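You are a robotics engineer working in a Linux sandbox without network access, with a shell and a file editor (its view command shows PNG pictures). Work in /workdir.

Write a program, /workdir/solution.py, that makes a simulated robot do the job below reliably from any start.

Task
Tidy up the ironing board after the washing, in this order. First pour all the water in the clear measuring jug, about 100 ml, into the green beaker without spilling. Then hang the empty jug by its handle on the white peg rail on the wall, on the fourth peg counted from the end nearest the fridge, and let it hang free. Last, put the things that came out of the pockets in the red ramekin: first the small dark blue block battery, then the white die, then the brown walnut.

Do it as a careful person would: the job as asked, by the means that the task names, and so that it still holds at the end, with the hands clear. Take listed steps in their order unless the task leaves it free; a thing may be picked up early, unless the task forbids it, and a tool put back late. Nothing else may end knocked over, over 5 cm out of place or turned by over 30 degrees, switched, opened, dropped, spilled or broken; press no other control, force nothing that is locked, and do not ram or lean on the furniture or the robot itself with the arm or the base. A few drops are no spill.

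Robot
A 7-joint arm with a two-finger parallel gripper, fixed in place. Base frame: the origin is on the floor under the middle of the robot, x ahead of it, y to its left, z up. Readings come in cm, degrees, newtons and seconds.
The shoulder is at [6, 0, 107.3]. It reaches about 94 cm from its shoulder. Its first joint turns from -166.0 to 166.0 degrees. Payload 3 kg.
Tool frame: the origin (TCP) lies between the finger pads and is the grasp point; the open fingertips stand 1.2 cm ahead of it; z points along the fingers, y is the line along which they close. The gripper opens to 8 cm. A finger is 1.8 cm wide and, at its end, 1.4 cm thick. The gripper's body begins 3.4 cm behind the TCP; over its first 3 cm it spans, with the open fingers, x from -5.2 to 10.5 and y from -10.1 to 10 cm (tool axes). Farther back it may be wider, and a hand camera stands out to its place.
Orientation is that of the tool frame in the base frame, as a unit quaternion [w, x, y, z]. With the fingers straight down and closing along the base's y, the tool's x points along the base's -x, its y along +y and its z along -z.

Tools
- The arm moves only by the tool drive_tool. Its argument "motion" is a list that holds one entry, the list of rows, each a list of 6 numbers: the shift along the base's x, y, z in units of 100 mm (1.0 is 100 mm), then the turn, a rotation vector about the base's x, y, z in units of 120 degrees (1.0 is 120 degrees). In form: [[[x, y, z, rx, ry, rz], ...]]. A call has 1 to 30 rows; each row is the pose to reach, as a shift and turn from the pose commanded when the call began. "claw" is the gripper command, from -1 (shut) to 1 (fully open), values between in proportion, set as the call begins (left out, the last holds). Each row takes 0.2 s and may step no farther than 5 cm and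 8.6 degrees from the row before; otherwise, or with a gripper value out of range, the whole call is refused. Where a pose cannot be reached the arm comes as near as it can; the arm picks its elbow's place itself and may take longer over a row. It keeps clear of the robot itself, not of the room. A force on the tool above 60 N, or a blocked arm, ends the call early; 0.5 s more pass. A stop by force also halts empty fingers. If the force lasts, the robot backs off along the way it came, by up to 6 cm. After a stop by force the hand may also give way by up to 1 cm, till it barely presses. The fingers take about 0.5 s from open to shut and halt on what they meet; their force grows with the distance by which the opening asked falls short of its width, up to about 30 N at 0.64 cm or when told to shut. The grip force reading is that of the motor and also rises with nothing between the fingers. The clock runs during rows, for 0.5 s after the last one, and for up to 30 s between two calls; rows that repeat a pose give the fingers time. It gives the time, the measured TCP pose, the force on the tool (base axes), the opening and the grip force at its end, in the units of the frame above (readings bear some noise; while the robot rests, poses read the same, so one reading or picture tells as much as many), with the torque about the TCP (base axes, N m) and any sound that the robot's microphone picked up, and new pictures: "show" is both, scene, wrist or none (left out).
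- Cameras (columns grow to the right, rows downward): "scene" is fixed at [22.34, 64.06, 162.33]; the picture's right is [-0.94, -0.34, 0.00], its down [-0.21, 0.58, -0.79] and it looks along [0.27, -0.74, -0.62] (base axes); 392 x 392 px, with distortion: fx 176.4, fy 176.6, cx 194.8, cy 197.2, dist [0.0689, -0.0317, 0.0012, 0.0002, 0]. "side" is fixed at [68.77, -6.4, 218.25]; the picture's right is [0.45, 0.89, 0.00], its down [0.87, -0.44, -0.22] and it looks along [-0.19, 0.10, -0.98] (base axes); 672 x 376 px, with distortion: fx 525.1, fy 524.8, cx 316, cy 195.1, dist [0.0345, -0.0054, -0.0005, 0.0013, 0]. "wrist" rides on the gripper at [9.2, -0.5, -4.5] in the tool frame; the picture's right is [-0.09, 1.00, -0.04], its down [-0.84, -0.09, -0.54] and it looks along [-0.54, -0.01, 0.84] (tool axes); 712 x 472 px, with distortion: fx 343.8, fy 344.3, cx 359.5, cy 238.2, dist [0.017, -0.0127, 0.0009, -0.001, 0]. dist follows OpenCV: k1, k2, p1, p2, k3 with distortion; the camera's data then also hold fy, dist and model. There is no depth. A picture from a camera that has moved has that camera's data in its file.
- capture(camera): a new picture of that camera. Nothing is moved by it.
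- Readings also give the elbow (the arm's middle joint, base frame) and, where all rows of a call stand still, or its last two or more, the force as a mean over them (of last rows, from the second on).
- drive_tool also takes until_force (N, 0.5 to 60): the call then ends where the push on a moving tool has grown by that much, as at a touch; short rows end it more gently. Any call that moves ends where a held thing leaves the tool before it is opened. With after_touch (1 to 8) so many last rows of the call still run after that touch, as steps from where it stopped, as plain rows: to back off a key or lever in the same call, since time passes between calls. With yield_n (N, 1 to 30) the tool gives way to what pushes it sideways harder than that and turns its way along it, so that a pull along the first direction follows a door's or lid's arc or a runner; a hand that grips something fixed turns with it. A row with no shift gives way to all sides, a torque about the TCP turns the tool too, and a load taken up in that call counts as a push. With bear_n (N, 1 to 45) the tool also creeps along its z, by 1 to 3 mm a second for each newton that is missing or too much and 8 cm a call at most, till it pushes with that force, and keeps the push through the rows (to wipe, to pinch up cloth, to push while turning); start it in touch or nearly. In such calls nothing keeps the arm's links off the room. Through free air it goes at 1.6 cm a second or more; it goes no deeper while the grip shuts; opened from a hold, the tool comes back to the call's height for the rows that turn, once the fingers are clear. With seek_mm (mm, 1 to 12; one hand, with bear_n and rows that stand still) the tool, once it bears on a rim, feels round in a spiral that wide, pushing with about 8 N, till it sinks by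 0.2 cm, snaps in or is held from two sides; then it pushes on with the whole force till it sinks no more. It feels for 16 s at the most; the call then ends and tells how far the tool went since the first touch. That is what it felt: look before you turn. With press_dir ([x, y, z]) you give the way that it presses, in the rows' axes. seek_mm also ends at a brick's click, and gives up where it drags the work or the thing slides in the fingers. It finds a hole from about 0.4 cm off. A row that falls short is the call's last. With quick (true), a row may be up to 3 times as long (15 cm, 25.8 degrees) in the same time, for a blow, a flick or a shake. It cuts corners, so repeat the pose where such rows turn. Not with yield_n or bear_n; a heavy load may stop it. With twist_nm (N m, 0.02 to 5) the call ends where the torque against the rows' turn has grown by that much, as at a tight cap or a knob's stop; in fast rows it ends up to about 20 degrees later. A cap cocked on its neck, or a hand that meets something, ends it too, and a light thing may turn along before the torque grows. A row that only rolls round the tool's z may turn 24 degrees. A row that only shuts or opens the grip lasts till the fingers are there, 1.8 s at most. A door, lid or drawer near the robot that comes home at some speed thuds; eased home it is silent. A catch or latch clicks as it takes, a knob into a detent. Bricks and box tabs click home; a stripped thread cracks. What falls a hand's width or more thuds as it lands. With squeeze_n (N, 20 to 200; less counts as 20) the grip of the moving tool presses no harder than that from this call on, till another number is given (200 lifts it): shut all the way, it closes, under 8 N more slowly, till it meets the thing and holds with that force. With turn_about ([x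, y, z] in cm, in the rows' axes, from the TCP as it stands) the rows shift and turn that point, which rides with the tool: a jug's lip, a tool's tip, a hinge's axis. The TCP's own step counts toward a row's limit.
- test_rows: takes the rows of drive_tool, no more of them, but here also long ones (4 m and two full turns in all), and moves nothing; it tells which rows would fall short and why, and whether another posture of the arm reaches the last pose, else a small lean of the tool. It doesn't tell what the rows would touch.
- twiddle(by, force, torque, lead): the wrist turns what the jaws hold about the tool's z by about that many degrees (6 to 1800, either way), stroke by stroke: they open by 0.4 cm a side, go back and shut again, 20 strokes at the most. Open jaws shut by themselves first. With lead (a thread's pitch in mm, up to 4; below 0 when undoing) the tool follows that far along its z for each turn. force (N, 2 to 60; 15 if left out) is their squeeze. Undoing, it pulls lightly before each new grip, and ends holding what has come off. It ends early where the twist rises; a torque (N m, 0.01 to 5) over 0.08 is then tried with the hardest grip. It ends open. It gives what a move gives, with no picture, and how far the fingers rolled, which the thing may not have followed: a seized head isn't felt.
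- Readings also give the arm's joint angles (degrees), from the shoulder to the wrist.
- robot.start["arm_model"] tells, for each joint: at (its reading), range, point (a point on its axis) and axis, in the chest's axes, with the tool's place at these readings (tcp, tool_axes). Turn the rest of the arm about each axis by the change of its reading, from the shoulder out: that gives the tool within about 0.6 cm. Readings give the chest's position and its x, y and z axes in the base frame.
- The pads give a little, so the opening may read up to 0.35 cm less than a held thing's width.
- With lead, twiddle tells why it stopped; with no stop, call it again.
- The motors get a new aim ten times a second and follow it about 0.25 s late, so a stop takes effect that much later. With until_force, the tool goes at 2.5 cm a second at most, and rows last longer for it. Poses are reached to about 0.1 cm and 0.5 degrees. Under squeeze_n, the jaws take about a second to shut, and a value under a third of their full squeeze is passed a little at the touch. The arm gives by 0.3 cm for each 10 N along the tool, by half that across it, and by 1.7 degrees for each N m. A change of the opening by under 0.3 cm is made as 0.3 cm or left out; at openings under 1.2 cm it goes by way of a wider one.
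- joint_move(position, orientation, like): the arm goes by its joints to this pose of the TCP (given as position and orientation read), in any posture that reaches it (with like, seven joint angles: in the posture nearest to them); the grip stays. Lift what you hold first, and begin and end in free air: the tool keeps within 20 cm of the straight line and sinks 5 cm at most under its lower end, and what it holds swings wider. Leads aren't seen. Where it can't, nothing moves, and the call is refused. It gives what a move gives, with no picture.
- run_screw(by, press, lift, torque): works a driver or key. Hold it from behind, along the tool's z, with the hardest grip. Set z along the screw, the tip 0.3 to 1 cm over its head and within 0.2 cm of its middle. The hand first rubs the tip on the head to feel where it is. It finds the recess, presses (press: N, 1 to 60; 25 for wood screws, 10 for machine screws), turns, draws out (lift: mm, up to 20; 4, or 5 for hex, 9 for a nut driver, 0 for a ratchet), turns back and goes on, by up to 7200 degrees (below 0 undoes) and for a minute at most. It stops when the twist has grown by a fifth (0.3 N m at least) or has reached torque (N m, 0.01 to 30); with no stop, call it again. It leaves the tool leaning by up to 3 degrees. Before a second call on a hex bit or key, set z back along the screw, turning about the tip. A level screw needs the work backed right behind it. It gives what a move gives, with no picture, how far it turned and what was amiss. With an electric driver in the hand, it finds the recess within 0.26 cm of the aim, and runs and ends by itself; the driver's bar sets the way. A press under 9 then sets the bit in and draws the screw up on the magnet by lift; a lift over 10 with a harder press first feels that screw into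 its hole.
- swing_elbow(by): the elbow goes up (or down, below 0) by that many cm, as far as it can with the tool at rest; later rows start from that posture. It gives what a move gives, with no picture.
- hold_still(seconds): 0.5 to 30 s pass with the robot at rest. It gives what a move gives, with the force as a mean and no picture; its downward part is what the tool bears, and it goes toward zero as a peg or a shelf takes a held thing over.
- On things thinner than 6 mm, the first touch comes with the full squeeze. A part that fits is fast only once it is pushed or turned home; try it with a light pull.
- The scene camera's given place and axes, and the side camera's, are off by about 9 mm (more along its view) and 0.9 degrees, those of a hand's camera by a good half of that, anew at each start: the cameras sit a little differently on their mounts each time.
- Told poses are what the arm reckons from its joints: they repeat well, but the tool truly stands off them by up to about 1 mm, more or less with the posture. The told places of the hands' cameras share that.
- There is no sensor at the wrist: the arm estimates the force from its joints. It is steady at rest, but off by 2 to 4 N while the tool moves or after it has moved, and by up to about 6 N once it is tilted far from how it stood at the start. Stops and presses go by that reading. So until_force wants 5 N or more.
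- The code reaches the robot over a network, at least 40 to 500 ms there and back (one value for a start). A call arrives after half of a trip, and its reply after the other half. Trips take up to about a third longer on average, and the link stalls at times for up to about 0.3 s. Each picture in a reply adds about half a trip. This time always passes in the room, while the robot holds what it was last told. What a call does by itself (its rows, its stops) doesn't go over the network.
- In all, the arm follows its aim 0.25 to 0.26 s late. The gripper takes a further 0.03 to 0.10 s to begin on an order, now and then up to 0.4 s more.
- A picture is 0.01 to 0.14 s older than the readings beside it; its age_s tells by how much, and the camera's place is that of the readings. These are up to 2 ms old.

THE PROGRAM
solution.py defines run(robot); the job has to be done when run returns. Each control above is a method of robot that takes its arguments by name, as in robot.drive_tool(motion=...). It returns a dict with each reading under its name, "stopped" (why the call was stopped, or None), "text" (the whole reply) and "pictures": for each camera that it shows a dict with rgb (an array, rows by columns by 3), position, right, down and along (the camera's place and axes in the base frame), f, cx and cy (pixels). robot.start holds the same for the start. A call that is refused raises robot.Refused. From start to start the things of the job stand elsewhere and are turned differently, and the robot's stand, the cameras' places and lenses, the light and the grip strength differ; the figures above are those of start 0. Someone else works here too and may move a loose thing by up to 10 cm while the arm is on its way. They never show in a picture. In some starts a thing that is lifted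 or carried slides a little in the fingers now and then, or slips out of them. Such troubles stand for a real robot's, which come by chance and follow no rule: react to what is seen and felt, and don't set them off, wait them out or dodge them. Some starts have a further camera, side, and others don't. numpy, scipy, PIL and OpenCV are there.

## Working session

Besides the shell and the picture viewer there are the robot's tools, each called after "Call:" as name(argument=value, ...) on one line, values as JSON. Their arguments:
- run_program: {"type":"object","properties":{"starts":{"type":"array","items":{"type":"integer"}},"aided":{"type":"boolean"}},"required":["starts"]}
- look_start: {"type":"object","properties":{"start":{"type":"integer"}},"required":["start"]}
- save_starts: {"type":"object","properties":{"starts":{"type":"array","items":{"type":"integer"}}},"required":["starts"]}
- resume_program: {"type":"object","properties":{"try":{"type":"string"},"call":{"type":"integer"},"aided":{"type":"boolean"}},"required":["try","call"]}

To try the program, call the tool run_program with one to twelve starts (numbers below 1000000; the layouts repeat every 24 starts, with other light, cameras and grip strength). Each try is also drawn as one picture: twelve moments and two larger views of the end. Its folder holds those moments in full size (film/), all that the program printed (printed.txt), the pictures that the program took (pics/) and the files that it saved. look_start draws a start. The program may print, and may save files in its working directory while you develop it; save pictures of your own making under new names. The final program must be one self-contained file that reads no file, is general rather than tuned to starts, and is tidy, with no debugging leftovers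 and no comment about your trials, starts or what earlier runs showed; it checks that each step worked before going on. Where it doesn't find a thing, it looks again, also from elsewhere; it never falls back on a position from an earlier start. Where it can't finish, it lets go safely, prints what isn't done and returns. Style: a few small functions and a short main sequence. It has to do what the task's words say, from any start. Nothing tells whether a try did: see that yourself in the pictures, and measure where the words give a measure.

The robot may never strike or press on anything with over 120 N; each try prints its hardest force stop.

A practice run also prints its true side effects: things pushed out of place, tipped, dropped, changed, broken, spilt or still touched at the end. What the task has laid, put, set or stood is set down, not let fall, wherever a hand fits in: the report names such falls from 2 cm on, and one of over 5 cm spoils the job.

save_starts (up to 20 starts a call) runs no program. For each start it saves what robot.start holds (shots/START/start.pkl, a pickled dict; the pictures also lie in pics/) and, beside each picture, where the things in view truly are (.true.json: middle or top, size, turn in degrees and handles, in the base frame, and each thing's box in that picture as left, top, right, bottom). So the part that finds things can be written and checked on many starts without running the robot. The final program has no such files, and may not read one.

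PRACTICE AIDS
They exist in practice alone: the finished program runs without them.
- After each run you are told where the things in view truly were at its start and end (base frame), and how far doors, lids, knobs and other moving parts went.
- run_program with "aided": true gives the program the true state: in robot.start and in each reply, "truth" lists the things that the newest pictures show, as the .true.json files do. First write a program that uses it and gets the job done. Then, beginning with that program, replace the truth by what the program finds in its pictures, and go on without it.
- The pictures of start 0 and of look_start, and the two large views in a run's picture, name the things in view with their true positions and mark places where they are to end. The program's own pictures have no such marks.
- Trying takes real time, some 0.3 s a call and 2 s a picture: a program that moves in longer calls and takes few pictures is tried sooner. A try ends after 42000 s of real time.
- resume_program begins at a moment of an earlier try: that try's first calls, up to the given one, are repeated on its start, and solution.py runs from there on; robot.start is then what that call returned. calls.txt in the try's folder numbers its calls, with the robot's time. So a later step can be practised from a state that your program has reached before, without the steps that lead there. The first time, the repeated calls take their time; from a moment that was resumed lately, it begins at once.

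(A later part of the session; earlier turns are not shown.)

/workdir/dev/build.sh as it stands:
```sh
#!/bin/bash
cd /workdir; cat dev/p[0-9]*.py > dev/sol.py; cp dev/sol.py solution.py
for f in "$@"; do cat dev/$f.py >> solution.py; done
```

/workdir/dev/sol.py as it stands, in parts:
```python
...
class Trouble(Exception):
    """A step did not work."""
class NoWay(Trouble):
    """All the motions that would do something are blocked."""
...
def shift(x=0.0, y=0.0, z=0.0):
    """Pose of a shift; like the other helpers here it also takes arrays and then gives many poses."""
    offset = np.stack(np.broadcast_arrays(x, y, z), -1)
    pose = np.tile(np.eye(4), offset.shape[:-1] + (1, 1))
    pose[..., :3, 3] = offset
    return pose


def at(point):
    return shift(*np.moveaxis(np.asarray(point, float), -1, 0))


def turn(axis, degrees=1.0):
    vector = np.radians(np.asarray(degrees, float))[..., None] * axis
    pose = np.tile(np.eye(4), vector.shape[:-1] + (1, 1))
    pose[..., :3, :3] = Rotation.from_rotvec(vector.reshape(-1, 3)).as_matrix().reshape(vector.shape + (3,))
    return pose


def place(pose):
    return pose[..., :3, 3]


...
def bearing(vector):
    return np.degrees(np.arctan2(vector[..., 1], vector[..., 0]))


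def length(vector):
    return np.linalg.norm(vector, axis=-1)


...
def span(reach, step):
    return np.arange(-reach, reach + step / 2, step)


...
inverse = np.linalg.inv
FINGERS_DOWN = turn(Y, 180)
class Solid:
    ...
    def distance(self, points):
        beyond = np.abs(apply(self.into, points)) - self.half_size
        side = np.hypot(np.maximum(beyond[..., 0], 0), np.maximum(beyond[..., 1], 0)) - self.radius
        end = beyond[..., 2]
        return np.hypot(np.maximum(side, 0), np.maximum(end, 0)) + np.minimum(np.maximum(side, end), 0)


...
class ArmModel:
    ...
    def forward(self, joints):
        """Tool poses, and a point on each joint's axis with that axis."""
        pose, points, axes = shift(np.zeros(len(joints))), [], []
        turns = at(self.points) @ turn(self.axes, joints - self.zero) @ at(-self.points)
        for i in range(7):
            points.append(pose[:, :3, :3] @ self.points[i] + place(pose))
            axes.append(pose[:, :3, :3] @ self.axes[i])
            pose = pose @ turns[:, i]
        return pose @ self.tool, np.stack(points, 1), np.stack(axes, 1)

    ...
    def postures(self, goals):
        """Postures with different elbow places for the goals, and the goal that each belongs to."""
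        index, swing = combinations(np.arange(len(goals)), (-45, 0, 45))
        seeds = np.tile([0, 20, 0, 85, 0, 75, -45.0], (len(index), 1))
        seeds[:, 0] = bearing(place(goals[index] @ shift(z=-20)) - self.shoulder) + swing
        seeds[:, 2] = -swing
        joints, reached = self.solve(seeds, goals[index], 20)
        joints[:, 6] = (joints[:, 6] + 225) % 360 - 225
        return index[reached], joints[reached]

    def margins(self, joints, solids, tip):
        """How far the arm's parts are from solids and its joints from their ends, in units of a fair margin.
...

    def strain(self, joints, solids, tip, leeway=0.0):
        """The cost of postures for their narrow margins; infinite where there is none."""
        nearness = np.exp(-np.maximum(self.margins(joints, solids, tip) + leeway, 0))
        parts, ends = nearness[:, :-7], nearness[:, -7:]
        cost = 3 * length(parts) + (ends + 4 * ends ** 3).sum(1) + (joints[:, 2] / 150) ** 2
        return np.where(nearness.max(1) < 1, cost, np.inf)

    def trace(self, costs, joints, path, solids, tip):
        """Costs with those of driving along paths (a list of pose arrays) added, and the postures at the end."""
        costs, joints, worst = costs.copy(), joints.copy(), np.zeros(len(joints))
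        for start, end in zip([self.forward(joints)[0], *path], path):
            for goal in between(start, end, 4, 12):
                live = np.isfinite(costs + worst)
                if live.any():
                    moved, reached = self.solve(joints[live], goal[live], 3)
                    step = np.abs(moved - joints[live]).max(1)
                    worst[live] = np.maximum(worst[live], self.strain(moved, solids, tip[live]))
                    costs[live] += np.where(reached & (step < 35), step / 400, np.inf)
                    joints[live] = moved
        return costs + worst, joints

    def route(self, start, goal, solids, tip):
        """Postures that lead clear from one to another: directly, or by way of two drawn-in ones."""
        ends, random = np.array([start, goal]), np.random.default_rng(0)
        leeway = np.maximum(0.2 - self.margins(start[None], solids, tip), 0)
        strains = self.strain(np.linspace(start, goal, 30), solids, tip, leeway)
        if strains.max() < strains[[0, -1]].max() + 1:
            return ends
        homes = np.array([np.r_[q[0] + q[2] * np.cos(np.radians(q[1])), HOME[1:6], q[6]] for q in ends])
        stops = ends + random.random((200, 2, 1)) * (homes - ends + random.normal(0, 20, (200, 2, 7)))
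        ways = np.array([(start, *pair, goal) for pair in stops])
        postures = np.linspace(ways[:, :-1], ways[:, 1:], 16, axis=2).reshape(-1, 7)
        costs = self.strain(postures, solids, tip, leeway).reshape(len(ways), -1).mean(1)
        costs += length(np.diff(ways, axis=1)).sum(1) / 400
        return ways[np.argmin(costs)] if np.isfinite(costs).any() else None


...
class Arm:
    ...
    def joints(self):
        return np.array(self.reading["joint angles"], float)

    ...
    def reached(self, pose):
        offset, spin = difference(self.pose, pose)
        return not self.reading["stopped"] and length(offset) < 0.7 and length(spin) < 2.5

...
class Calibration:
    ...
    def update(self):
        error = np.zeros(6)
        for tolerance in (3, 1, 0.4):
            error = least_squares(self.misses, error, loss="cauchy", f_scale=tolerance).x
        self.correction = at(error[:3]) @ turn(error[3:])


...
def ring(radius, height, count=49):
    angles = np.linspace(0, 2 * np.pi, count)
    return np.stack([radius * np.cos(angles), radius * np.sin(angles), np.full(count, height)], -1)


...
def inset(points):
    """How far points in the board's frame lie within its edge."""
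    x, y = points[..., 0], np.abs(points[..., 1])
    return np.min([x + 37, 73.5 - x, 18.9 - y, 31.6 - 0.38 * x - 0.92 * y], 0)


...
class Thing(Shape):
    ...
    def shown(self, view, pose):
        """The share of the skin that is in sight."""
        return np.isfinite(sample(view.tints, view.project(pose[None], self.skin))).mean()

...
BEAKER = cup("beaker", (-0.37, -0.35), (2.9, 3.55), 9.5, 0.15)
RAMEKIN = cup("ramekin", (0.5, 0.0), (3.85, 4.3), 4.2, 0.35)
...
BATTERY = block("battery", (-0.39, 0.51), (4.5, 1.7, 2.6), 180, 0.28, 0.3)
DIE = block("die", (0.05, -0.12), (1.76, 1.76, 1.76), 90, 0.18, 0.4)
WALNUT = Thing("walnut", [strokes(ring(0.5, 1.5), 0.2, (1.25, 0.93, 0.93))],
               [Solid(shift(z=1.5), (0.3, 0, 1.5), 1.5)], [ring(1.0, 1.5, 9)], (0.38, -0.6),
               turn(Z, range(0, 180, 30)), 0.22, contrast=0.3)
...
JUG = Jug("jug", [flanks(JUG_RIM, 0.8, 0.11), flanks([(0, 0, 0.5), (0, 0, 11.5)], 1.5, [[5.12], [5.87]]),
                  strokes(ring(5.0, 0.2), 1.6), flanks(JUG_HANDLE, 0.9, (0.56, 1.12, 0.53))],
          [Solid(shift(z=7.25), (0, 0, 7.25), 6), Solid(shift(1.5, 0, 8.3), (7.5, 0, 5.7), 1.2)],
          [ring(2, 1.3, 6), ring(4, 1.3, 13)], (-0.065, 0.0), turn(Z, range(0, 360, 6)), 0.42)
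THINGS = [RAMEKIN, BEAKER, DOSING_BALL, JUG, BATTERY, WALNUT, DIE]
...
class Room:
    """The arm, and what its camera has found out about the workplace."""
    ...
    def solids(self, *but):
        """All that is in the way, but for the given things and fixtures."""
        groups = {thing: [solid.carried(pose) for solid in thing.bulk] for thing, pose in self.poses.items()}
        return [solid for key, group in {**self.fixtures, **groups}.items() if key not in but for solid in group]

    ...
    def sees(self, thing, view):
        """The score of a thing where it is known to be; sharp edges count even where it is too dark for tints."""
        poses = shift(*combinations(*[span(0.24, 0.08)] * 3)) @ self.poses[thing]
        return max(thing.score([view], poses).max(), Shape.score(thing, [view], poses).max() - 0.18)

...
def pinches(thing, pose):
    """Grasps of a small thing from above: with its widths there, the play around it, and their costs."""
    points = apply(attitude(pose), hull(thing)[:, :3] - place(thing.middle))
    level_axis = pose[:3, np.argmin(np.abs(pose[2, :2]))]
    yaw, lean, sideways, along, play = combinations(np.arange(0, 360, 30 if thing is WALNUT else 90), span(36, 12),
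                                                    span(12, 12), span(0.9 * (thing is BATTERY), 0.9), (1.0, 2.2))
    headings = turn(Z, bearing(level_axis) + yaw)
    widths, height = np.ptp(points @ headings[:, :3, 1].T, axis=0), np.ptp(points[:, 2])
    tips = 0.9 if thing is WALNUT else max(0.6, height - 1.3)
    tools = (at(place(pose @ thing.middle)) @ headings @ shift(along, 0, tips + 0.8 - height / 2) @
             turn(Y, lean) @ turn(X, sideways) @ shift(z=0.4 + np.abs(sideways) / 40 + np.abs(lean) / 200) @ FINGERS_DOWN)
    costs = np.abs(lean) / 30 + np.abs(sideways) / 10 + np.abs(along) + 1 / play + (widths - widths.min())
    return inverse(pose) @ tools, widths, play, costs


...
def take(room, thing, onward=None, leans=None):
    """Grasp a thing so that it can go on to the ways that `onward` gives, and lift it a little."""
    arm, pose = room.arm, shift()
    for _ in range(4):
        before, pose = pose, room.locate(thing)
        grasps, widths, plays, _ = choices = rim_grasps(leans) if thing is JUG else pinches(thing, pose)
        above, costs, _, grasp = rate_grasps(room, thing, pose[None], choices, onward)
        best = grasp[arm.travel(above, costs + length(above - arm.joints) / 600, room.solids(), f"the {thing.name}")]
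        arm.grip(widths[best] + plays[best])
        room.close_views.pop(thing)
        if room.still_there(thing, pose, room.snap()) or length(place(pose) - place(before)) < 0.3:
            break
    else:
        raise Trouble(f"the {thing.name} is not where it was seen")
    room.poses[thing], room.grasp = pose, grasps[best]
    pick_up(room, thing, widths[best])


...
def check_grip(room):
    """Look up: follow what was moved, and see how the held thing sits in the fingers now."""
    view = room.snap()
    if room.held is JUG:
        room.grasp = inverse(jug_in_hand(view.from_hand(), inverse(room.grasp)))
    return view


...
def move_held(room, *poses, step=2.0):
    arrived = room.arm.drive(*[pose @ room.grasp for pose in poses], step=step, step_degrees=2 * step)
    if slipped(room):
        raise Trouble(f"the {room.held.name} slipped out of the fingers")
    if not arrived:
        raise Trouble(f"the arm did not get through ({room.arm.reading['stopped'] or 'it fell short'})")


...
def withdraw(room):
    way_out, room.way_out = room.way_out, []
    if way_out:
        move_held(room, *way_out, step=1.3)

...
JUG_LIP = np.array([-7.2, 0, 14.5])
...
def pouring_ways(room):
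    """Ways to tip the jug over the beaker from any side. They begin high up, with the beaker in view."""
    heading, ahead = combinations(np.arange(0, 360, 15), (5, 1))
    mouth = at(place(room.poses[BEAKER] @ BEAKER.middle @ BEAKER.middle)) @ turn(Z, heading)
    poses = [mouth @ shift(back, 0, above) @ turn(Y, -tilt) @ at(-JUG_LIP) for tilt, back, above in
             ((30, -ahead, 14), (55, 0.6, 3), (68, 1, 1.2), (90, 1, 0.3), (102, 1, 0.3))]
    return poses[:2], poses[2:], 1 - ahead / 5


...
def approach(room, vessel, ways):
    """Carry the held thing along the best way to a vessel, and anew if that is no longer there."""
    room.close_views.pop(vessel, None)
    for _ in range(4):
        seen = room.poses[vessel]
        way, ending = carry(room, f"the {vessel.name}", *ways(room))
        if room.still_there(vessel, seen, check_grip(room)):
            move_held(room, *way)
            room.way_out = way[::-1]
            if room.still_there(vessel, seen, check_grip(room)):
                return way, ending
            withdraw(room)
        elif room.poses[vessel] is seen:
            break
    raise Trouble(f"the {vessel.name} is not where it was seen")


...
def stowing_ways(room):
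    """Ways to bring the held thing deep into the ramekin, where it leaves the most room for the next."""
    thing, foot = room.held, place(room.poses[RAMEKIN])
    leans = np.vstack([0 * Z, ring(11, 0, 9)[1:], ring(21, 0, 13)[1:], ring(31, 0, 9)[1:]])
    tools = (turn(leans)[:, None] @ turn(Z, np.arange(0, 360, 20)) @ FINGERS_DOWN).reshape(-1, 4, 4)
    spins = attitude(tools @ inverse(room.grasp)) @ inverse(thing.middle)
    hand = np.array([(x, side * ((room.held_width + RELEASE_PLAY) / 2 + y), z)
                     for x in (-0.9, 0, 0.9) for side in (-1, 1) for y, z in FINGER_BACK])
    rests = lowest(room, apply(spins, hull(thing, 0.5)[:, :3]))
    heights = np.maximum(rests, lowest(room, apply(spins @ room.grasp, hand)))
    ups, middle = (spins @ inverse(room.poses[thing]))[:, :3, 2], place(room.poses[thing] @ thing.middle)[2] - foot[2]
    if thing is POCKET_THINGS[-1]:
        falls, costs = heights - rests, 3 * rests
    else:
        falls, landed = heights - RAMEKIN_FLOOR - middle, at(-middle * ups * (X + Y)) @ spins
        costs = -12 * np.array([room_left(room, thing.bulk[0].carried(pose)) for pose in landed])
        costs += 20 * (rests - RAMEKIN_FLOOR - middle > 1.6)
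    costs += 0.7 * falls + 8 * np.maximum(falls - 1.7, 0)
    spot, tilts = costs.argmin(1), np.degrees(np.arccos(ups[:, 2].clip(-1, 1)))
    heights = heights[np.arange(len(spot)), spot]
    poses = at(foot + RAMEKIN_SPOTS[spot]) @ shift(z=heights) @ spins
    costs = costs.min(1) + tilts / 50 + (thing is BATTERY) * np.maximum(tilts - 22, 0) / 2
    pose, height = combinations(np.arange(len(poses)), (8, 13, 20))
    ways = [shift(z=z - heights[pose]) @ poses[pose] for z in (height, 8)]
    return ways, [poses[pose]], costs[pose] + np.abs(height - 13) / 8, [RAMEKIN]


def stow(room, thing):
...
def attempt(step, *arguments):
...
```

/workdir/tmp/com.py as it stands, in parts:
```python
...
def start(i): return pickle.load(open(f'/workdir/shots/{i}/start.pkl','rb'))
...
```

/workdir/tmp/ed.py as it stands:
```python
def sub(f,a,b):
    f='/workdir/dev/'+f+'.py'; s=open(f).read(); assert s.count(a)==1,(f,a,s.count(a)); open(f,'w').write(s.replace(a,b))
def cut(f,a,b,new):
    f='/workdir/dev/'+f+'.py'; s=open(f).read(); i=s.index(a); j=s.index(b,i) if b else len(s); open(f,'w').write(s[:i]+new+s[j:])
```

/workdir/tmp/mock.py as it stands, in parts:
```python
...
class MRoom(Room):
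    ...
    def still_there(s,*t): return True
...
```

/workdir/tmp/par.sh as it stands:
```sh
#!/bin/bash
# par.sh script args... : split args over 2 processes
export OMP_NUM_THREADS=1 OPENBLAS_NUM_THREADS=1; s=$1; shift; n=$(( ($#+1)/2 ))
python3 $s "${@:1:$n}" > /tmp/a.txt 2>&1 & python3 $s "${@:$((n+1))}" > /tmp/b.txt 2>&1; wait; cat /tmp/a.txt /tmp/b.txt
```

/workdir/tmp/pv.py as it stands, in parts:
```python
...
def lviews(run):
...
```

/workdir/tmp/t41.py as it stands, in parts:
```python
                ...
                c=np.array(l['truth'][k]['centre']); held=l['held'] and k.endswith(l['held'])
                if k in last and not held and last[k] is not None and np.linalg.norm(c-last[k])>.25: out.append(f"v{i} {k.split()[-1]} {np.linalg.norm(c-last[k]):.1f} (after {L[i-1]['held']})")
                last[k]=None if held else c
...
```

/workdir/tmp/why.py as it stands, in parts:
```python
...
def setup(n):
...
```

```bash
cd /workdir && tmp/sum.sh 027; python3 tmp/t41.py 027; python3 tmp/wet.py 027
```

```text
== 027_start26  462.1 cpu 95 MB 422 falls 1.6 2.2 2.5 
 121.1 v17 grip pour/take/pick_up [ 0.3 -0.1 -0.2] [-0.4 0. -0.5] err [ 0.09 -0.22 -0.38 -0. -0.12 -0.42]
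 384.9 #165 SHORT stow/lower [-0.06 0.02 -0.49] [-0.52 0.28 0.18] [ 40.7 15.6 8.1 127.3 30
== 027_start48  505.9 cpu 201 MB 585 falls 1.6 2.0 2.7 
 142.5 v18 grip pour/set_down [-0.1 -0. 0. ] [ 2.1 -1.1 1.6] err [-0.15 0.24 -0.24 -0.15 0.38 -0.43]
 432.1 #193 SHORT stow/lower [-0.02 0. -0.81] [ 0.2 -0.2 -0.11] [ 0.3 19.8 -11.2 117.9 20.
== 027_start54  506.4 cpu 109 MB 440 falls 1.7 1.9 2.7 
 269.4 PRINT Trouble: the fingers missed the battery.
 276.6 FOLLOWED battery [25.07 53.02 87.44]
 276.6 v39 MOVED battery [22.69 62.39 87.44] -> [25.07 53.02 87.44]
 300.1 #146 SHORT stow/approach/carry [ 4.31 -12.98 1.63] [-20.49 6.03 -28.09] [ 76.5 7. -
 300.1 PRINT Trouble: the battery slipped out of the fingers.
 314.0 FOLLOWED battery [24.62 53.68 87.44]
 314.0 v46 MOVED battery [25.09 52.99 87.44] -> [24.62 53.68 87.44]
 329.9 #169 stow/approach/carry drive_tool {} F [-0.6, 0.0, -0.4] M [0.03, 0.37, 0.02] w 0.0 stopped in row 7: the held thing left the tool; the comma
 337.2 #169 SHORT stow/approach/carry [ 3.9 -11.19 0.09] [-16.76 4.92 -23.62] [ 74.9 5.3 -
 337.2 PRINT Trouble: the battery slipped out of the fingers.
 342.3 FOLLOWED battery [24.43 52.6 87.44]
 342.3 v50 MOVED battery [25.47 51. 87.44] -> [24.43 52.6 87.44]
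 435.5 #227 SHORT stow/lower [ 0.02 -0.01 -0.22] [-0.01 -0.09 0.05] [ 52.6 3.5 1.7 141.4 5
== 027_start62  501.1 cpu 194 MB 583 falls 1.7 1.7 2.6 
== 027_start73  388.8 cpu 93 MB 417 falls 1.6 1.3 2.6 
 98.5 v18 grip pour/approach [-0.1 0. 0. ] [-1.3 4.5 -0.8] err [-0.02 0.07 0. -0. -0.15 -0.07]
 201.7 v28 grip hang [-0.3 0.1 0.8] [ 1.7 -3.9 -1.6] err [ 0. 0.08 -0.14 -0.03 0.19 -0.23]
== 027_start84  398.8 cpu 91 MB 415 falls 1.6 2.2 2.9 
 254.7 FOLLOWED battery [82.18 28.92 87.5 ]
 254.7 v38 MOVED battery [75.65 25.75 87.5 ] -> [82.18 28.92 87.5 ]
 254.7 v38 still battery False shown 1.00 sees 0.59
027_start26; v42 ramekin 1.1 (after battery); v51 ramekin 0.5 (after die); v51 battery 0.4 (after die); v60 die 0.7 (after walnut)
027_start48; v49 ramekin 1.1 (after battery); v67 ramekin 0.4 (after walnut); v67 die 1.2 (after walnut); v67 battery 0.5 (after walnut)
027_start54; v39 battery 9.6 (after None); v77 die 0.4 (after walnut)
027_start62; v58 ramekin 0.3 (after die); v67 die 1.1 (after walnut)
027_start73; v42 ramekin 0.4 (after battery); v51 battery 0.4 (after die); v60 die 1.1 (after walnut)
027_start84; v38 battery 6.9 (after None); v45 ramekin 0.5 (after battery); v54 ramekin 0.3 (after die); v63 die 0.3 (after walnut)
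```

View /workdir/tmp/o.png

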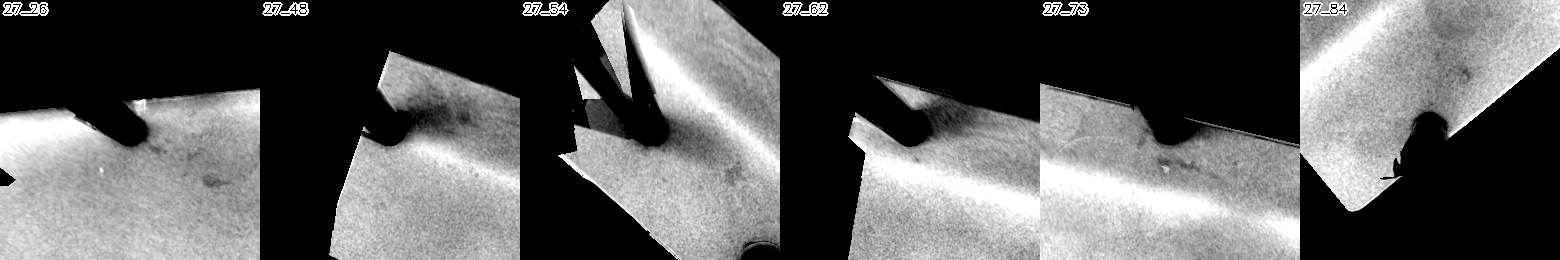

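```bash
cd /workdir; awk '$1>255 && $1<385' runs/027_start54/log.txt | sed -E 's/ +/ /g' | cut -c1-170; python3 tmp/pv.py 027_start54 38 44 46 50
```

```text
 256.1 v37 x2 battery [22.69 62.39 87.44] 11 s 0.42 c 0.59 err [-0.21 -0.11 -0.06]
 260.0 travel the battery 2.0 [ 85. 23. -11. 103. 5. 55. 60.] off 2.0
 261.8 v38 x1 battery [22.86 62.38 87.44] 10 s 0.49 c 0.67 err [-0.04 -0.12 -0.06]
 261.8 v38 still battery True shown 1.00 sees 0.47
 261.8 #127 stow/take/pick_up drive_tool {'until_force': 10} F [-0.4, -1.1, 0.6] M [0.12, 0.16, -0.07] w 3.87 
 266.1 #128 stow/take/pick_up drive_tool {'claw': -1.0} F [-0.4, -1.1, 0.5] M [0.12, 0.16, -0.07] w 0.0 
 269.4 PRINT Trouble: the fingers missed the battery.
 276.6 v39 x1 battery [25.07 53.02 87.44] 9 s 0.44 c 0.97 err [ 2.17 -9.48 -0.06]
 276.6 FOLLOWED battery [25.07 53.02 87.44]
 276.6 v39 MOVED battery [22.69 62.39 87.44] -> [25.07 53.02 87.44]
 280.1 v40 x2 battery [25.05 53.01 87.44] 8 s 0.51 c 0.79 err [-0.05 -0.19 -0.06]
 284.1 travel the battery 2.2 [ 74. 10. -4. 122. 1. 48. 61.] off 6.0
 285.7 v41 x1 battery [24.96 53.09 87.44] 8 s 0.55 c 0.82 err [-0.14 -0.11 -0.06]
 285.7 v41 still battery True shown 1.00 sees 0.53
 285.7 #142 stow/take/pick_up drive_tool {'until_force': 10} F [0.7, -0.5, 1.0] M [0.18, 0.1, -0.02] w 3.9 
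 290.0 #143 stow/take/pick_up drive_tool {'claw': -1.0} F [0.6, -0.9, 1.0] M [0.19, 0.09, -0.02] w 1.6 
 293.3 v42 grip stow/take/pick_up [0. 0. 0.] [ 0. 0. -0.] err [0.02 0.01 0.14]
 293.3 way the ramekin -22.9
 293.3 #146 stow/approach/carry drive_tool {} F [0.3, -0.8, 0.4] M [0.14, 0.22, 0.05] w 0.0 stopped in row 5: the held thing left the tool; the commanded pose is now the 
 300.1 #146 SHORT stow/approach/carry [ 4.31 -12.98 1.63] [-20.49 6.03 -28.09] [ 76.5 7. -6.4 120.9 0.8 51.9 61.3]
 300.1 PRINT Trouble: the battery slipped out of the fingers.
 311.2 v45 x3 ramekin [29.69 40.85 87.44] 13 s 0.49 c 0.49 err [-0.01 -0.05 -0.06]
 311.2 v45 x1 battery [29.81 40.11 88.89] 6 s 0.03 c 0.01 err [ 5.34 -14.88 0.09]
 314.0 travel a viewpoint 0.6 [ 61. 1. 10. 118. 5. 61. 57.] off 17.0
 314.0 v46 x1 battery [24.62 53.68 87.44] 9 s 0.57 c 0.77 err [ 0.02 -0.02 -0.06]
 314.0 FOLLOWED battery [24.62 53.68 87.44]
 314.0 v46 MOVED battery [25.09 52.99 87.44] -> [24.62 53.68 87.44]
 317.2 v47 x2 battery [24.62 53.61 87.44] 9 s 0.53 c 0.70 err [ 0.02 -0.09 -0.06]
 320.7 travel the battery 2.1 [ 77. 10. -7. 121. 2. 48. 60.] off 3.0
 322.4 v48 x1 battery [24.55 53.6 87.44] 9 s 0.56 c 0.81 err [-0.05 -0.1 -0.06]
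 322.4 v48 still battery True shown 1.00 sees 0.53
 322.4 #165 stow/take/pick_up drive_tool {'until_force': 10} F [0.3, -1.5, 0.0] M [0.12, 0.22, 0.07] w 3.9 
 326.6 #166 stow/take/pick_up drive_tool {'claw': -1.0} F [0.0, -1.3, -0.1] M [-0.02, 0.29, -0.12] w 1.6 
 329.9 v49 grip stow/take/pick_up [0. 0. 0.] [-0. 0. 0.] err [0.02 0.1 0.13]
 329.9 way the ramekin -22.9
 329.9 #169 stow/approach/carry drive_tool {} F [-0.6, 0.0, -0.4] M [0.03, 0.37, 0.02] w 0.0 stopped in row 7: the held thing left the tool; the commanded pose is now the
 337.2 #169 SHORT stow/approach/carry [ 3.9 -11.19 0.09] [-16.76 4.92 -23.62] [ 74.9 5.3 -5.7 119.8 0.1 58.5 65.1]
 337.2 PRINT Trouble: the battery slipped out of the fingers.
 342.3 v50 x1 battery [24.43 52.6 87.44] 11 s 0.46 c 0.75 err [-0.17 -1.1 -2.66]
 342.3 FOLLOWED battery [24.43 52.6 87.44]
 342.3 v50 MOVED battery [25.47 51. 87.44] -> [24.43 52.6 87.44]
 348.5 v52 x3 ramekin [29.67 40.85 87.44] 11 s 0.50 c 0.50 err [-0.03 -0.05 -0.06]
 348.5 v52 x1 battery [29.08 37.48 88.04] -11 s 0.05 c 0.02 err [ 4.58 -15.22 0.54]
 351.4 travel a viewpoint 0.6 [ 61. 0. 10. 119. 6. 61. 57.] off 16.0
 354.5 v54 x2 battery [24.48 52.62 87.44] 11 s 0.54 c 0.72 err [-0.02 -0.08 -0.06]
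 358.0 travel the battery 2.3 [ 77. 9. -6. 123. 1. 48. 58.] off 3.0
 359.6 v55 x1 battery [25.6 52.86 87.44] 11 s 0.49 c 0.83 err [ 1.1 0.16 -0.06]
 359.6 v55 still battery True shown 1.00 sees 0.53
 359.6 #188 stow/take/pick_up drive_tool {'until_force': 10} F [0.5, -1.3, 0.8] M [-0.02, 0.4, 0.02] w 3.9 
 363.9 #189 stow/take/pick_up drive_tool {'claw': -1.0} F [0.4, -1.5, 1.1] M [0.0, 0.32, 0.05] w 1.6 
 367.2 v56 grip stow/take/pick_up [0. 0. 0.] [-0. 0. -0.] err [0.08 0.09 0.11]
 367.2 way the ramekin -22.9
 376.8 v57 grip stow/approach [0. 0. 0.] [-0. 0. -0.] err [ 0.1 -0.02 0.1 ]
 376.8 v57 x1 ramekin [29.75 40.87 87.44] 7 s 0.61 c 0.55 err [ 0.05 -0.03 -0.06]
 376.8 v57 still ramekin True shown 1.00 sees 0.58
 379.1 v58 grip stow/approach [0. 0. 0.] [-0. 0. -0.] err [0.04 0.06 0.05]
 379.1 v58 x1 ramekin [29.72 40.87 87.44] 5 s 0.46 c 0.54 err [ 0.02 -0.03 -0.06]
 379.1 v58 still ramekin True shown 0.77 sees 0.40
 380.7 #197 stow/lower drive_tool {'until_force': 7} F [0.2, -1.0, 1.5] M [0.3, 0.43, 0.11] w 1.6 
 383.4 RELEASE battery 1.7
```

View /workdir/tmp/o.png

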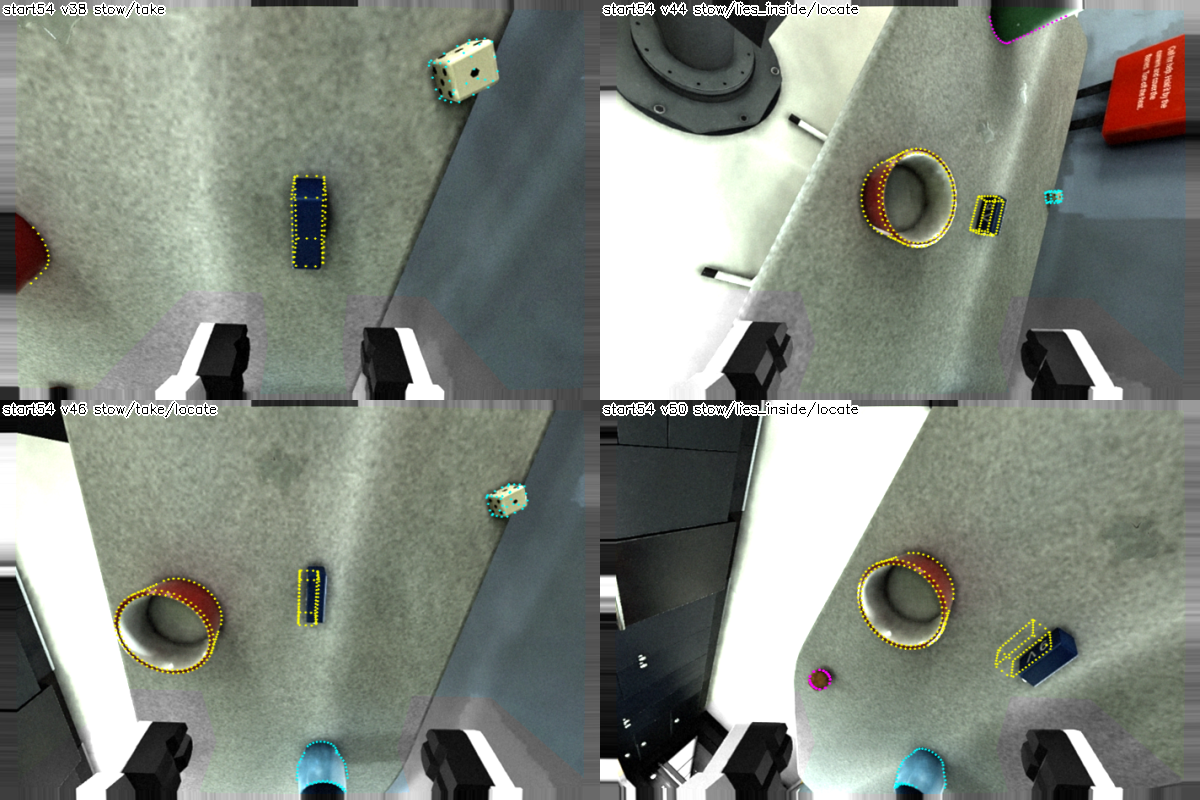

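```bash
cd /workdir && cat > tmp/t45.py <<'E'
from pv import *
import glob
R=[]
for r in [d[5:-8] for a in ('015','016','017','020','027') for d in sorted(glob.glob(f'runs/{a}*/log.pkl'))]:
    V=lviews(r); k=[i for i,l in enumerate(V.L) if l['tag']=='pour'][0]-1; v=V[k]; l=v.l; B=l['poses']['beaker']; J=v.tool@inverse(l['grasp'])
    mouth=at(place(B)+9.5*Z)@turn(Z,bearing(J[:3,2])+180); out=[]
    for tilt,back,above in ((55,.6,3),(45,.6,3),(40,.6,3.2),(40,0,3.6)):
        P=mouth@shift(back,0,above)@turn(Y,-tilt)@at(-JUG_LIP); out.append(BEAKER.shown(v,J@inverse(P)@B))
    class Rm: pass
    for d in (0,2,-2,4,-4,8,-8):
        Rm.poses={BEAKER:at(d*J[:3,1])@B}; out.append(Room.sees(Rm,BEAKER,v))
    R.append(out)
R=np.array(R); print(R.min(0),np.median(R,0),R.max(0),sep='\n')
E
python3 tmp/t45.py
```

```text
[0.1  0.18 0.23 0.31 0.12 0.02 0.02 0.01 0.01 0.   0.  ]
[0.31 0.41 0.46 0.51 0.22 0.05 0.05 0.02 0.03 0.01 0.01]
[0.49 0.59 0.62 0.69 0.3  0.08 0.12 0.07 0.09 0.05 0.04]
```

```bash
cd /workdir && cat > tmp/e.py <<'E'
from ed import *
sub('p7_job','''((30, -ahead, 14), (55, 0.6, 3), (68, 1, 1.2), (90, 1, 0.3), (102, 1, 0.3))]
    return poses[:2], poses[2:],''','''((30, -ahead, 14), (40, 0, 3.6), (55, 0.6, 2.7), (68, 1, 1.2), (90, 1, 0.3), (102, 1, 0.3))]
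    return poses[:3], poses[3:],''')
cut('p7_job','        if room.still_there(vessel, seen, check_grip(room)):\n            move_held','    raise Trouble(f"the {vessel.name} is not where','''        for pose in way:
            move_held(room, pose)
            room.way_out.insert(0, pose)
            if not room.still_there(vessel, seen, check_grip(room)):
                break
        else:
            return way, ending
        withdraw(room)
        if room.poses[vessel] is seen:
            break
''')
sub('p7_job','''    for _ in range(4):
        if attempt(step''','''    for _ in range(8):
        if attempt(step''')
sub('p2_arm','''    def strain(self, joints, solids, tip, leeway=0.0):''','''    def leeway(self, joints, solids, tip):
        """What has to be added to the margins so that the arm may leave these postures."""
        return np.maximum(0.2 - self.margins(joints, solids, tip), 0)

    def strain(self, joints, solids, tip, leeway=0.0):''')
sub('p2_arm','''        leeway = np.maximum(0.2 - self.margins(start[None], solids, tip), 0)
''','''        leeway = self.leeway(start[None], solids, tip)
''')
sub('p2_arm','''np.zeros(len(joints))
        for start, end in''','''np.zeros(len(joints))
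        leeway = self.leeway(joints, solids, tip)
        for start, end in''')
sub('p2_arm','self.strain(moved, solids, tip[live]))','self.strain(moved, solids, tip[live], leeway[live]))')
E
cd tmp && python3 e.py && cd .. && dev/build.sh wrap; cat > tmp/t46.py <<'E'
from why import *
import traceback
room=setup(8); room.poses[DIE]=shift(60,40)@room.poses[DIE]
for f in (lambda: take(room,DIE), lambda: (room.close_views.update({DIE:[0]}),take(room,DIE))):
    try: f()
    except Exception as e: print(repr(e), traceback.extract_tb(e.__traceback__)[-3:])
E
python3 tmp/t46.py; sed -i 's/^JUG.holds_water=.*; RAIL/JUG.holds_water=lambda *a:False; RAIL/' tmp/mock.py; (tmp/par.sh tmp/mock.py $(seq 24 71) > tmp/mock_moved.txt 2>&1 &)
```

```text
NoWay('there is no clear way to a viewpoint') [<FrameSummary file /workdir/tmp/mock.py, line 29 in locate>, <FrameSummary file /workdir/dev/sol.py, line 761 in look>, <FrameSummary file /workdir/dev/sol.py, line 301 in travel>]
ValueError('matmul: Input operand 1 has a mismatch in its core dimension 0, with gufunc signature (n?,k),(k,m?)->(n?,m?) (size 3 is different from 0)') [<FrameSummary file /workdir/dev/sol.py, line 202 in leeway>, <FrameSummary file /workdir/dev/sol.py, line 194 in margins>, <FrameSummary file /workdir/dev/sol.py, line 70 in apply>]
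```

```bash
cd /workdir; while pgrep -f tmp/mock.py >/dev/null; do sleep 5; done; grep -E '!!|Error' tmp/mock_moved.txt | cut -c1-260
```

```text
Still running in the background as job /tmp/bash_jobs.1000/6ad6b65a3923 (pid 8433).
```

```bash
cd /workdir && kill -- -$(cat /tmp/bash_jobs.1000/6ad6b65a3923/pid); ps aux | grep "python3 tmp/moc[k]" | wc -l; cat /tmp/a.txt /tmp/b.txt | wc -l; cat /tmp/a.txt /tmp/b.txt | grep -E '!!|Error' | cut -c1-260; cat /tmp/a.txt /tmp/b.txt | grep -oE '\[(bat|die|wal) [0-9.]+\]' | tr -d '[]' | sort -k2 -n | tail -8 | tr '\n' ';'
```

```text
0
46
wal 4.1;wal 4.3;die 4.9;wal 5.3;die 5.5;die 6.3;die 7.0;die 7.0;
```

```bash
cd /workdir && cat /tmp/a.txt /tmp/b.txt > tmp/mock_moved.txt; cut -d' ' -f1 tmp/mock_moved.txt | tr '\n' ' '; grep -v '^[0-9]' tmp/mock_moved.txt | cut -c1-200; grep -E '(die|wal) [5-9]\.' tmp/mock_moved.txt | cut -c1-240; grep -c "down .* down" tmp/mock_moved.txt; grep -E "down 3[0-9]" tmp/mock_moved.txt | cut -c1-120; ps aux | grep moc[k] | cut -c1-150
```

```text
24 25 26 27 28 29 30 31 32 33 34 35 36 37 38 39 40 41 42 43 44 45 46 47 48 49 50 51 52 53 54 55 56 57 58 59 60 61 62 63 64 65 66 67 68 69 70 34 [jug 3.0] beak 2.6 down 6.0 [jug 3.5] peg 3.2 [bat 2.3] rame -22.8 (r1.3 f1.7 t20) [die 3.4] rame -15.9 (r1.3 f1.6 t27) [wal 5.3] rame 13.1 (r2.1 f2.2 t12) 214s cpu43
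36 [jug 2.9] beak 2.7 down 6.4 [jug 3.9] peg 3.3 [bat 2.0] rame -22.8 (r1.3 f1.7 t21) [die 6.3] rame -14.0 (r2.0 f1.9 t29) [wal 2.9] rame 11.7 (r1.8 f2.5 t14) 218s cpu38
41 [jug 3.1] beak 2.7 down 6.5 [jug 3.8] peg 3.4 [bat 1.7] rame -22.4 (r1.2 f1.0 t21) [die 7.0] rame -14.1 (r1.3 f1.7 t29) [wal 3.1] rame 12.6 (r1.8 f2.9 t11) 216s cpu44
60 [jug 3.0] beak 2.7 down 6.4 [jug 3.9] peg 3.3 [bat 2.1] rame -22.6 (r1.3 f1.7 t21) [die 5.5] rame -16.9 (r2.1 f1.9 t15) [wal 2.9] rame 11.7 (r1.8 f2.5 t12) 216s cpu42
65 [jug 3.0] beak 2.7 down 6.5 [jug 3.6] peg 3.4 [bat 1.7] rame -22.7 (r1.3 f1.7 t21) [die 7.0] rame -15.8 (r1.3 f1.6 t38) [wal 2.9] rame 12.0 (r1.8 f2.5 t16) 216s cpu46
4
agent     8417  0.0  0.1   5392  4232 ?        S    16:29   0:00 /bin/bash tmp/par.sh tmp/mock.py 24 25 26 27 28 29 30 31 32 33 34 35 36 37 38 39 40 4
```

```bash
cd /workdir && cat > tmp/e.py <<'E'
from ed import *
sub('p2_arm','''        joints[:, 6] = (joints[:, 6] + 225) % 360 - 225
''','''        if not reached.any():
            raise NoWay("that is out of the arm's reach")
        joints[:, 6] = (joints[:, 6] + 225) % 360 - 225
''')
E
cd tmp && python3 e.py && cd .. && dev/build.sh wrap; cat > tmp/t46.py <<'E'
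from why import *
far=[]
for n in range(24):
    room=setup(n)
    for t in (RAMEKIN,BATTERY,DIE,WALNUT,JUG,BEAKER):
        p=room.poses[t]; P=at(ring(10,0,37))@p; ok=inset(place(inverse(room.board)@P))>max(2,t.bulk[0].radius)
        for s in room.solids(t,'board'): ok&=s.distance(place(P)+Z)>max(3,t.bulk[0].radius+1)
        if ok.any(): P=P[ok]; d=length((place(P)-room.arm.model.shoulder)[:,:2]); far.append((t.name,round(d.max()),n,P[d.argmax()]))
for name in ('ramekin','battery','die','walnut','jug','beaker'):
    for _,d,n,p in sorted([f for f in far if f[0]==name],key=lambda f:-f[1])[:5:2]:
        room=setup(n); t=[t for t in THINGS if t.name==name][0]; room.poses[t]=p
        try:
            if t in (JUG,BEAKER): print(name,d,n); continue
            stow(room,BATTERY if t is RAMEKIN else t); print(name,d,n,'ok')
        except Trouble as e: print(name,d,n,e)
E
python3 tmp/t46.py
```

```text
ramekin 94 23 there is no clear way to the ramekin
ramekin 91 12 there is no clear way to the ramekin
ramekin 86 18 the battery is not in the ramekin
battery 93 8 there is no clear way to the battery
battery 85 18 the battery is not in the ramekin
battery 80 9 the battery is not in the ramekin
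die 95 12 there is no clear way to the die
die 93 17 there is no clear way to the die
die 86 1 the die is not in the ramekin
walnut 92 1 the walnut is not in the ramekin
walnut 90 12 the walnut is not in the ramekin
walnut 88 15 the walnut is not in the ramekin
jug 78 12
jug 74 5
jug 71 22
beaker 81 13
beaker 76 5
beaker 69 10
```

```bash
cd /workdir && cat > tmp/e.py <<'E'
from ed import *
sub('p6_hands','else 90), span(36, 12),','else 90), span(60, 12),')
sub('p6_hands','''    tools = (at(place(pose @ thing.middle)) @ headings @ shift(along, 0, tips + 0.8 - height / 2) @
             turn(Y, lean) @ turn(X, sideways) @ shift(z=0.4 + np.abs(sideways) / 40 + np.abs(lean) / 200) @ FINGERS_DOWN)
    costs = np.abs(lean) / 30 + np.abs(sideways) / 10 + np.abs(along) + 1 / play + (widths - widths.min())
    return inverse(pose) @ tools, widths, play, costs
''','''    tools = (at(place(pose @ thing.middle)) @ headings @ shift(along, 0, tips + 0.8 - height / 2) @ turn(Y, lean) @
             turn(X, sideways) @ shift(z=0.4 + np.abs(sideways) / 40 + np.abs(lean) / 200) @ FINGERS_DOWN)
    slants = np.interp(np.abs(lean), (0, 36, 60), (0, 1.2, 5)) + np.abs(sideways) / 10
    return inverse(pose) @ tools, widths, play, slants + np.abs(along) + 1 / play + widths - widths.min()
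''')
sub('p7_job','''    leans = np.vstack([0 * Z, ring(11, 0, 9)[1:], ring(21, 0, 13)[1:], ring(31, 0, 9)[1:]])
''','''    leans = np.vstack([ring(lean, 0, count + 1)[1:] for lean, count in ((0, 1), (11, 8), (21, 12), (31, 8), (50, 12))])
''')
sub('p7_job','''np.maximum(tilts - 22, 0) / 2
''','''np.maximum(tilts - 22, 0) / 2
    costs += 15 * (tools[:, 2, 2] > -0.8)
''')
E
cd tmp && python3 e.py && cd .. && dev/build.sh wrap; python3 tmp/t46.py | grep -v "not in the"
```

```text
ramekin 94 23 there is no clear way to the ramekin
battery 93 8 there is no clear way to the battery
die 95 12 there is no clear way to the die
die 93 17 there is no clear way to the die
jug 78 12
jug 74 5
jug 71 22
beaker 81 13
beaker 76 5
beaker 69 10
```

Call:
run_program(starts=[100,103,105,113,119,132], aided=true)

```text
start 100: the program ran to its end; ended at 439 s after 209 calls; force stops 0; side effects: none; picture: runs/028_start100/film.png
truly, at the start (base frame, cm): measuring jug middle [39.4, 57.5, 95.1], turned -62.0 degrees; picnic beaker middle [29.7, 33.5, 92.6], turned -38.0 degrees; nine volt battery middle [58.0, 38.2, 89.1], turned -39.0 degrees; ramekin middle [58.2, 30.8, 90.0], turned 22.0 degrees; die middle [55.7, 57.6, 88.7], turned -35.0 degrees; walnut middle [68.0, 30.4, 89.3], turned 78.0 degrees
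truly, at the end (base frame, cm): measuring jug middle [35.0, 64.8, 135.2], turned 14.0 degrees; picnic beaker middle [29.7, 33.5, 92.6], turned -38.0 degrees; nine volt battery middle [57.4, 29.4, 89.7], turned -23.0 degrees; ramekin middle [57.9, 30.8, 90.0], turned 24.0 degrees; die middle [57.0, 32.0, 89.3], turned -83.0 degrees; walnut middle [59.8, 31.2, 89.9], turned 106.0 degrees; ironing board middle [53.9, 46.0, 43.8], turned -1.0 degrees; dosing ball middle [75.0, 51.8, 90.6], turned -91.0 degrees
All done.

start 103: the program ran to its end; ended at 416 s after 212 calls; force stops 0; side effects: none; picture: runs/028_start103/film.png
truly, at the start (base frame, cm): measuring jug middle [39.0, 50.9, 94.7], turned 83.0 degrees; picnic beaker middle [17.9, 33.2, 92.2], turned -116.0 degrees; nine volt battery middle [48.1, 35.5, 88.7], turned 114.0 degrees; ramekin middle [67.3, 51.2, 89.5], turned -7.0 degrees; die middle [57.9, 45.8, 88.3], turned -65.0 degrees; walnut middle [68.1, 32.0, 88.9], turned -131.0 degrees
truly, at the end (base frame, cm): measuring jug middle [34.8, 64.7, 134.7], turned 32.0 degrees; picnic beaker middle [17.9, 33.2, 92.2], turned -116.0 degrees; nine volt battery middle [67.8, 52.7, 89.3], turned 164.0 degrees; ramekin middle [67.4, 51.3, 89.5], turned -8.0 degrees; die middle [69.2, 50.3, 88.9], turned -12.0 degrees; walnut middle [66.4, 50.3, 89.4], turned -32.0 degrees; dosing ball middle [79.3, 53.8, 90.2], turned -87.0 degrees; ironing board middle [58.6, 46.8, 43.4], turned 3.0 degrees
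All done.

start 105: the program ran to its end; ended at 417 s after 210 calls; force stops 0; side effects: none; picture: runs/028_start105/film.png
truly, at the start (base frame, cm): measuring jug middle [39.0, 48.6, 96.1], turned 180.0 degrees; picnic beaker middle [17.0, 37.4, 93.6], turned -99.0 degrees; nine volt battery middle [58.7, 54.0, 90.2], turned -91.0 degrees; ramekin middle [68.2, 59.2, 91.0], turned 46.0 degrees; die middle [78.8, 40.1, 89.7], turned -60.0 degrees; walnut middle [66.3, 39.6, 90.4], turned -174.0 degrees
truly, at the end (base frame, cm): measuring jug middle [40.1, 62.2, 136.2], turned 16.0 degrees; picnic beaker middle [17.0, 37.4, 93.6], turned -99.0 degrees; nine volt battery middle [70.1, 58.9, 90.8], turned -98.0 degrees; ramekin middle [68.7, 59.1, 91.0], turned 46.0 degrees; die middle [67.5, 60.8, 90.3], turned -95.0 degrees; walnut middle [67.5, 58.0, 91.0], turned 38.0 degrees; dosing ball middle [81.7, 49.2, 91.6], turned -91.0 degrees; ironing board middle [60.6, 43.4, 44.8], turned -1.0 degrees
All done.

start 113: the program ran to its end; ended at 519 s after 220 calls; force stops 0; side effects: none; picture: runs/028_start113/film.png
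truly, at the start (base frame, cm): measuring jug middle [45.1, 39.0, 94.9], turned 44.0 degrees; picnic beaker middle [13.0, 57.5, 92.5], turned 145.0 degrees; nine volt battery middle [60.4, 36.7, 89.0], turned 128.0 degrees; ramekin middle [56.0, 61.6, 89.8], turned 162.0 degrees; die middle [64.5, 65.0, 88.7], turned -116.0 degrees; walnut middle [75.4, 42.5, 89.2], turned 104.0 degrees
truly, at the end (base frame, cm): measuring jug middle [40.0, 66.4, 135.1], turned 18.0 degrees; picnic beaker middle [13.0, 57.5, 92.5], turned 145.0 degrees; nine volt battery middle [56.4, 63.0, 89.6], turned 160.0 degrees; ramekin middle [55.9, 61.7, 89.8], turned 162.0 degrees; die middle [53.9, 61.1, 89.3], turned -95.0 degrees; walnut middle [57.0, 60.0, 90.1], turned 100.0 degrees; ironing board middle [58.5, 48.3, 43.6], turned 0.0 degrees; dosing ball middle [79.6, 54.4, 90.4], turned -90.0 degrees
All done.

start 119: the program ran to its end; ended at 464 s after 209 calls; force stops 0; side effects: none; picture: runs/028_start119/film.png
truly, at the start (base frame, cm): measuring jug middle [54.5, 44.3, 95.2], turned 6.0 degrees; picnic beaker middle [32.9, 50.2, 92.7], turned 119.0 degrees; nine volt battery middle [52.5, 34.0, 89.3], turned -79.0 degrees; ramekin middle [84.3, 30.6, 90.1], turned 80.0 degrees; die middle [52.9, 58.1, 88.8], turned -44.0 degrees; walnut middle [70.9, 38.7, 89.5], turned 32.0 degrees
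truly, at the end (base frame, cm): measuring jug middle [43.7, 63.9, 135.4], turned 14.0 degrees; picnic beaker middle [32.9, 50.2, 92.7], turned 119.0 degrees; nine volt battery middle [85.5, 31.3, 89.9], turned -49.0 degrees; ramekin middle [84.4, 30.5, 90.1], turned 80.0 degrees; die middle [84.6, 29.9, 89.4], turned -139.0 degrees; walnut middle [83.9, 28.6, 91.7], turned 32.0 degrees; dosing ball middle [85.7, 49.5, 90.7], turned -93.0 degrees; ironing board middle [64.4, 44.6, 43.9], turned -3.0 degrees
All done.

start 132: the program ran to its end; ended at 476 s after 208 calls; force stops 0; side effects: none; picture: runs/028_start132/film.png
truly, at the start (base frame, cm): measuring jug middle [56.8, 49.2, 95.0], turned -34.0 degrees; picnic beaker middle [35.5, 26.1, 92.6], turned -170.0 degrees; nine volt battery middle [75.7, 25.8, 89.1], turned 27.0 degrees; ramekin middle [77.6, 40.5, 89.9], turned -109.0 degrees; die middle [74.5, 53.0, 88.7], turned 93.0 degrees; walnut middle [83.2, 21.7, 89.3], turned -65.0 degrees
truly, at the end (base frame, cm): measuring jug middle [44.4, 59.5, 135.2], turned 10.0 degrees; picnic beaker middle [35.5, 26.0, 92.6], turned -170.0 degrees; nine volt battery middle [78.6, 41.9, 89.7], turned -19.0 degrees; ramekin middle [78.1, 40.6, 89.9], turned -103.0 degrees; die middle [79.6, 39.6, 89.3], turned 77.0 degrees; walnut middle [76.8, 39.3, 89.9], turned -53.0 degrees; dosing ball middle [88.0, 42.5, 90.5], turned -96.0 degrees; ironing board middle [66.4, 38.7, 43.7], turned -6.0 degrees
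All done.
```

```bash
cd /workdir && sed -i 's/np.linalg.norm(c-last\[k\])>.25/np.linalg.norm(c-last[k])>(.7 if k in("ramekin","picnic beaker","dosing ball") else 2)/' tmp/t41.py; tmp/sum.sh 028; python3 tmp/t41.py 028
```

```text
== 028_start100  438.9 cpu 103 MB 417 falls 1.7 1.6 2.6 
 182.0 v23 grip pour/set_down [-0.1 0.1 0.2] [0.3 0.1 0.7] err [-0. -0.01 0.52 0.02 0.24 0.65]
== 028_start103  415.5 cpu 104 MB 414 falls 1.7 1.2 3.0 
 89.7 v17 grip pour/take/pick_up [ 0.2 -0.2 -0.5] [-0.8 -1.1 -1.4] err [-0.01 -0.18 -0.82 -0.01 -0.09 -1.14]
 100.1 v18 grip pour/approach [-0.2 -0. 0.2] [0.9 0.7 1. ] err [-0.23 0.01 -0.37 -0.15 0.15 -0.53]
 103.9 v19 grip pour/approach [-0.2 0.1 -0. ] [ 0.2 0.4 -0.7] err [-0.65 -0.03 -0.49 -0.56 0.16 -1. ]
 107.2 v20 grip pour/approach [-0.1 0.1 0.3] [ 2. 3.4 -0.7] err [-0.19 0. -0.02 -0.18 -0.11 0.04]
 116.8 v21 grip pour [-0.1 0.3 0.3] [-1.2 1.6 1.4] err [-0.68 -0.36 0.26 -0.62 -0.06 -0.05]
 188.2 v28 grip hang/take/pick_up [-0.2 0.3 0.8] [-0.5 -2.2 -1.6] err [ 0.01 0.16 -0.08 -0.05 0.08 -0.19]
== 028_start105  416.4 cpu 103 MB 420 falls 0.9 2.5 2.6 
 219.3 #95 SHORT hang/lower [ 0.12 0.01 -0.1 ] [-0.39 0.54 -0.45] [ 82.6 -9.5 -10.6 111.2 
== 028_start113  518.0 cpu 104 MB 418 falls 1.6 1.7 3.0 
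== 028_start119  463.2 cpu 100 MB 419 falls 1.5 1.8 2.7 
== 028_start132  475.0 cpu 100 MB 419 falls 1.7 2.1 2.7 
 134.7 v19 grip pour/approach [0. 0.1 0.1] [-0.1 0.1 0.4] err [-0.02 -0.02 0.49 -0.08 0.03 0.51]
 138.7 v20 grip pour/approach [-0.1 -0. 0.1] [ 0.3 -0. -0.6] err [ 0.05 -0.12 0.56 0.01 -0.04 0.55]
 147.8 v21 grip pour [-0. -0. 0.] [-1.3 0.7 0.2] err [-0.03 -0.07 0.53 -0.05 0.05 0.61]
 182.5 v22 grip pour/set_down [ 0.1 -0.1 -0.2] [ 0.6 -0.1 0.5] err [ 0.04 0.04 0.3 -0.04 0.19 0.41]
 376.6 v49 grip stow/take/pick_up [-0. 0. 0.] [-0. 0. -0.] err [0.01 0.05 0.45]
 389.2 v50 grip stow/approach [-0. 0. 0.] [-0. 0. -0.] err [0.03 0.09 0.43]
 391.5 v51 grip stow/approach [-0. 0. 0.] [-0. 0. -0.] err [-0.04 0.11 0.46]
028_start100
028_start103
028_start105
028_start113
028_start119
028_start132
```

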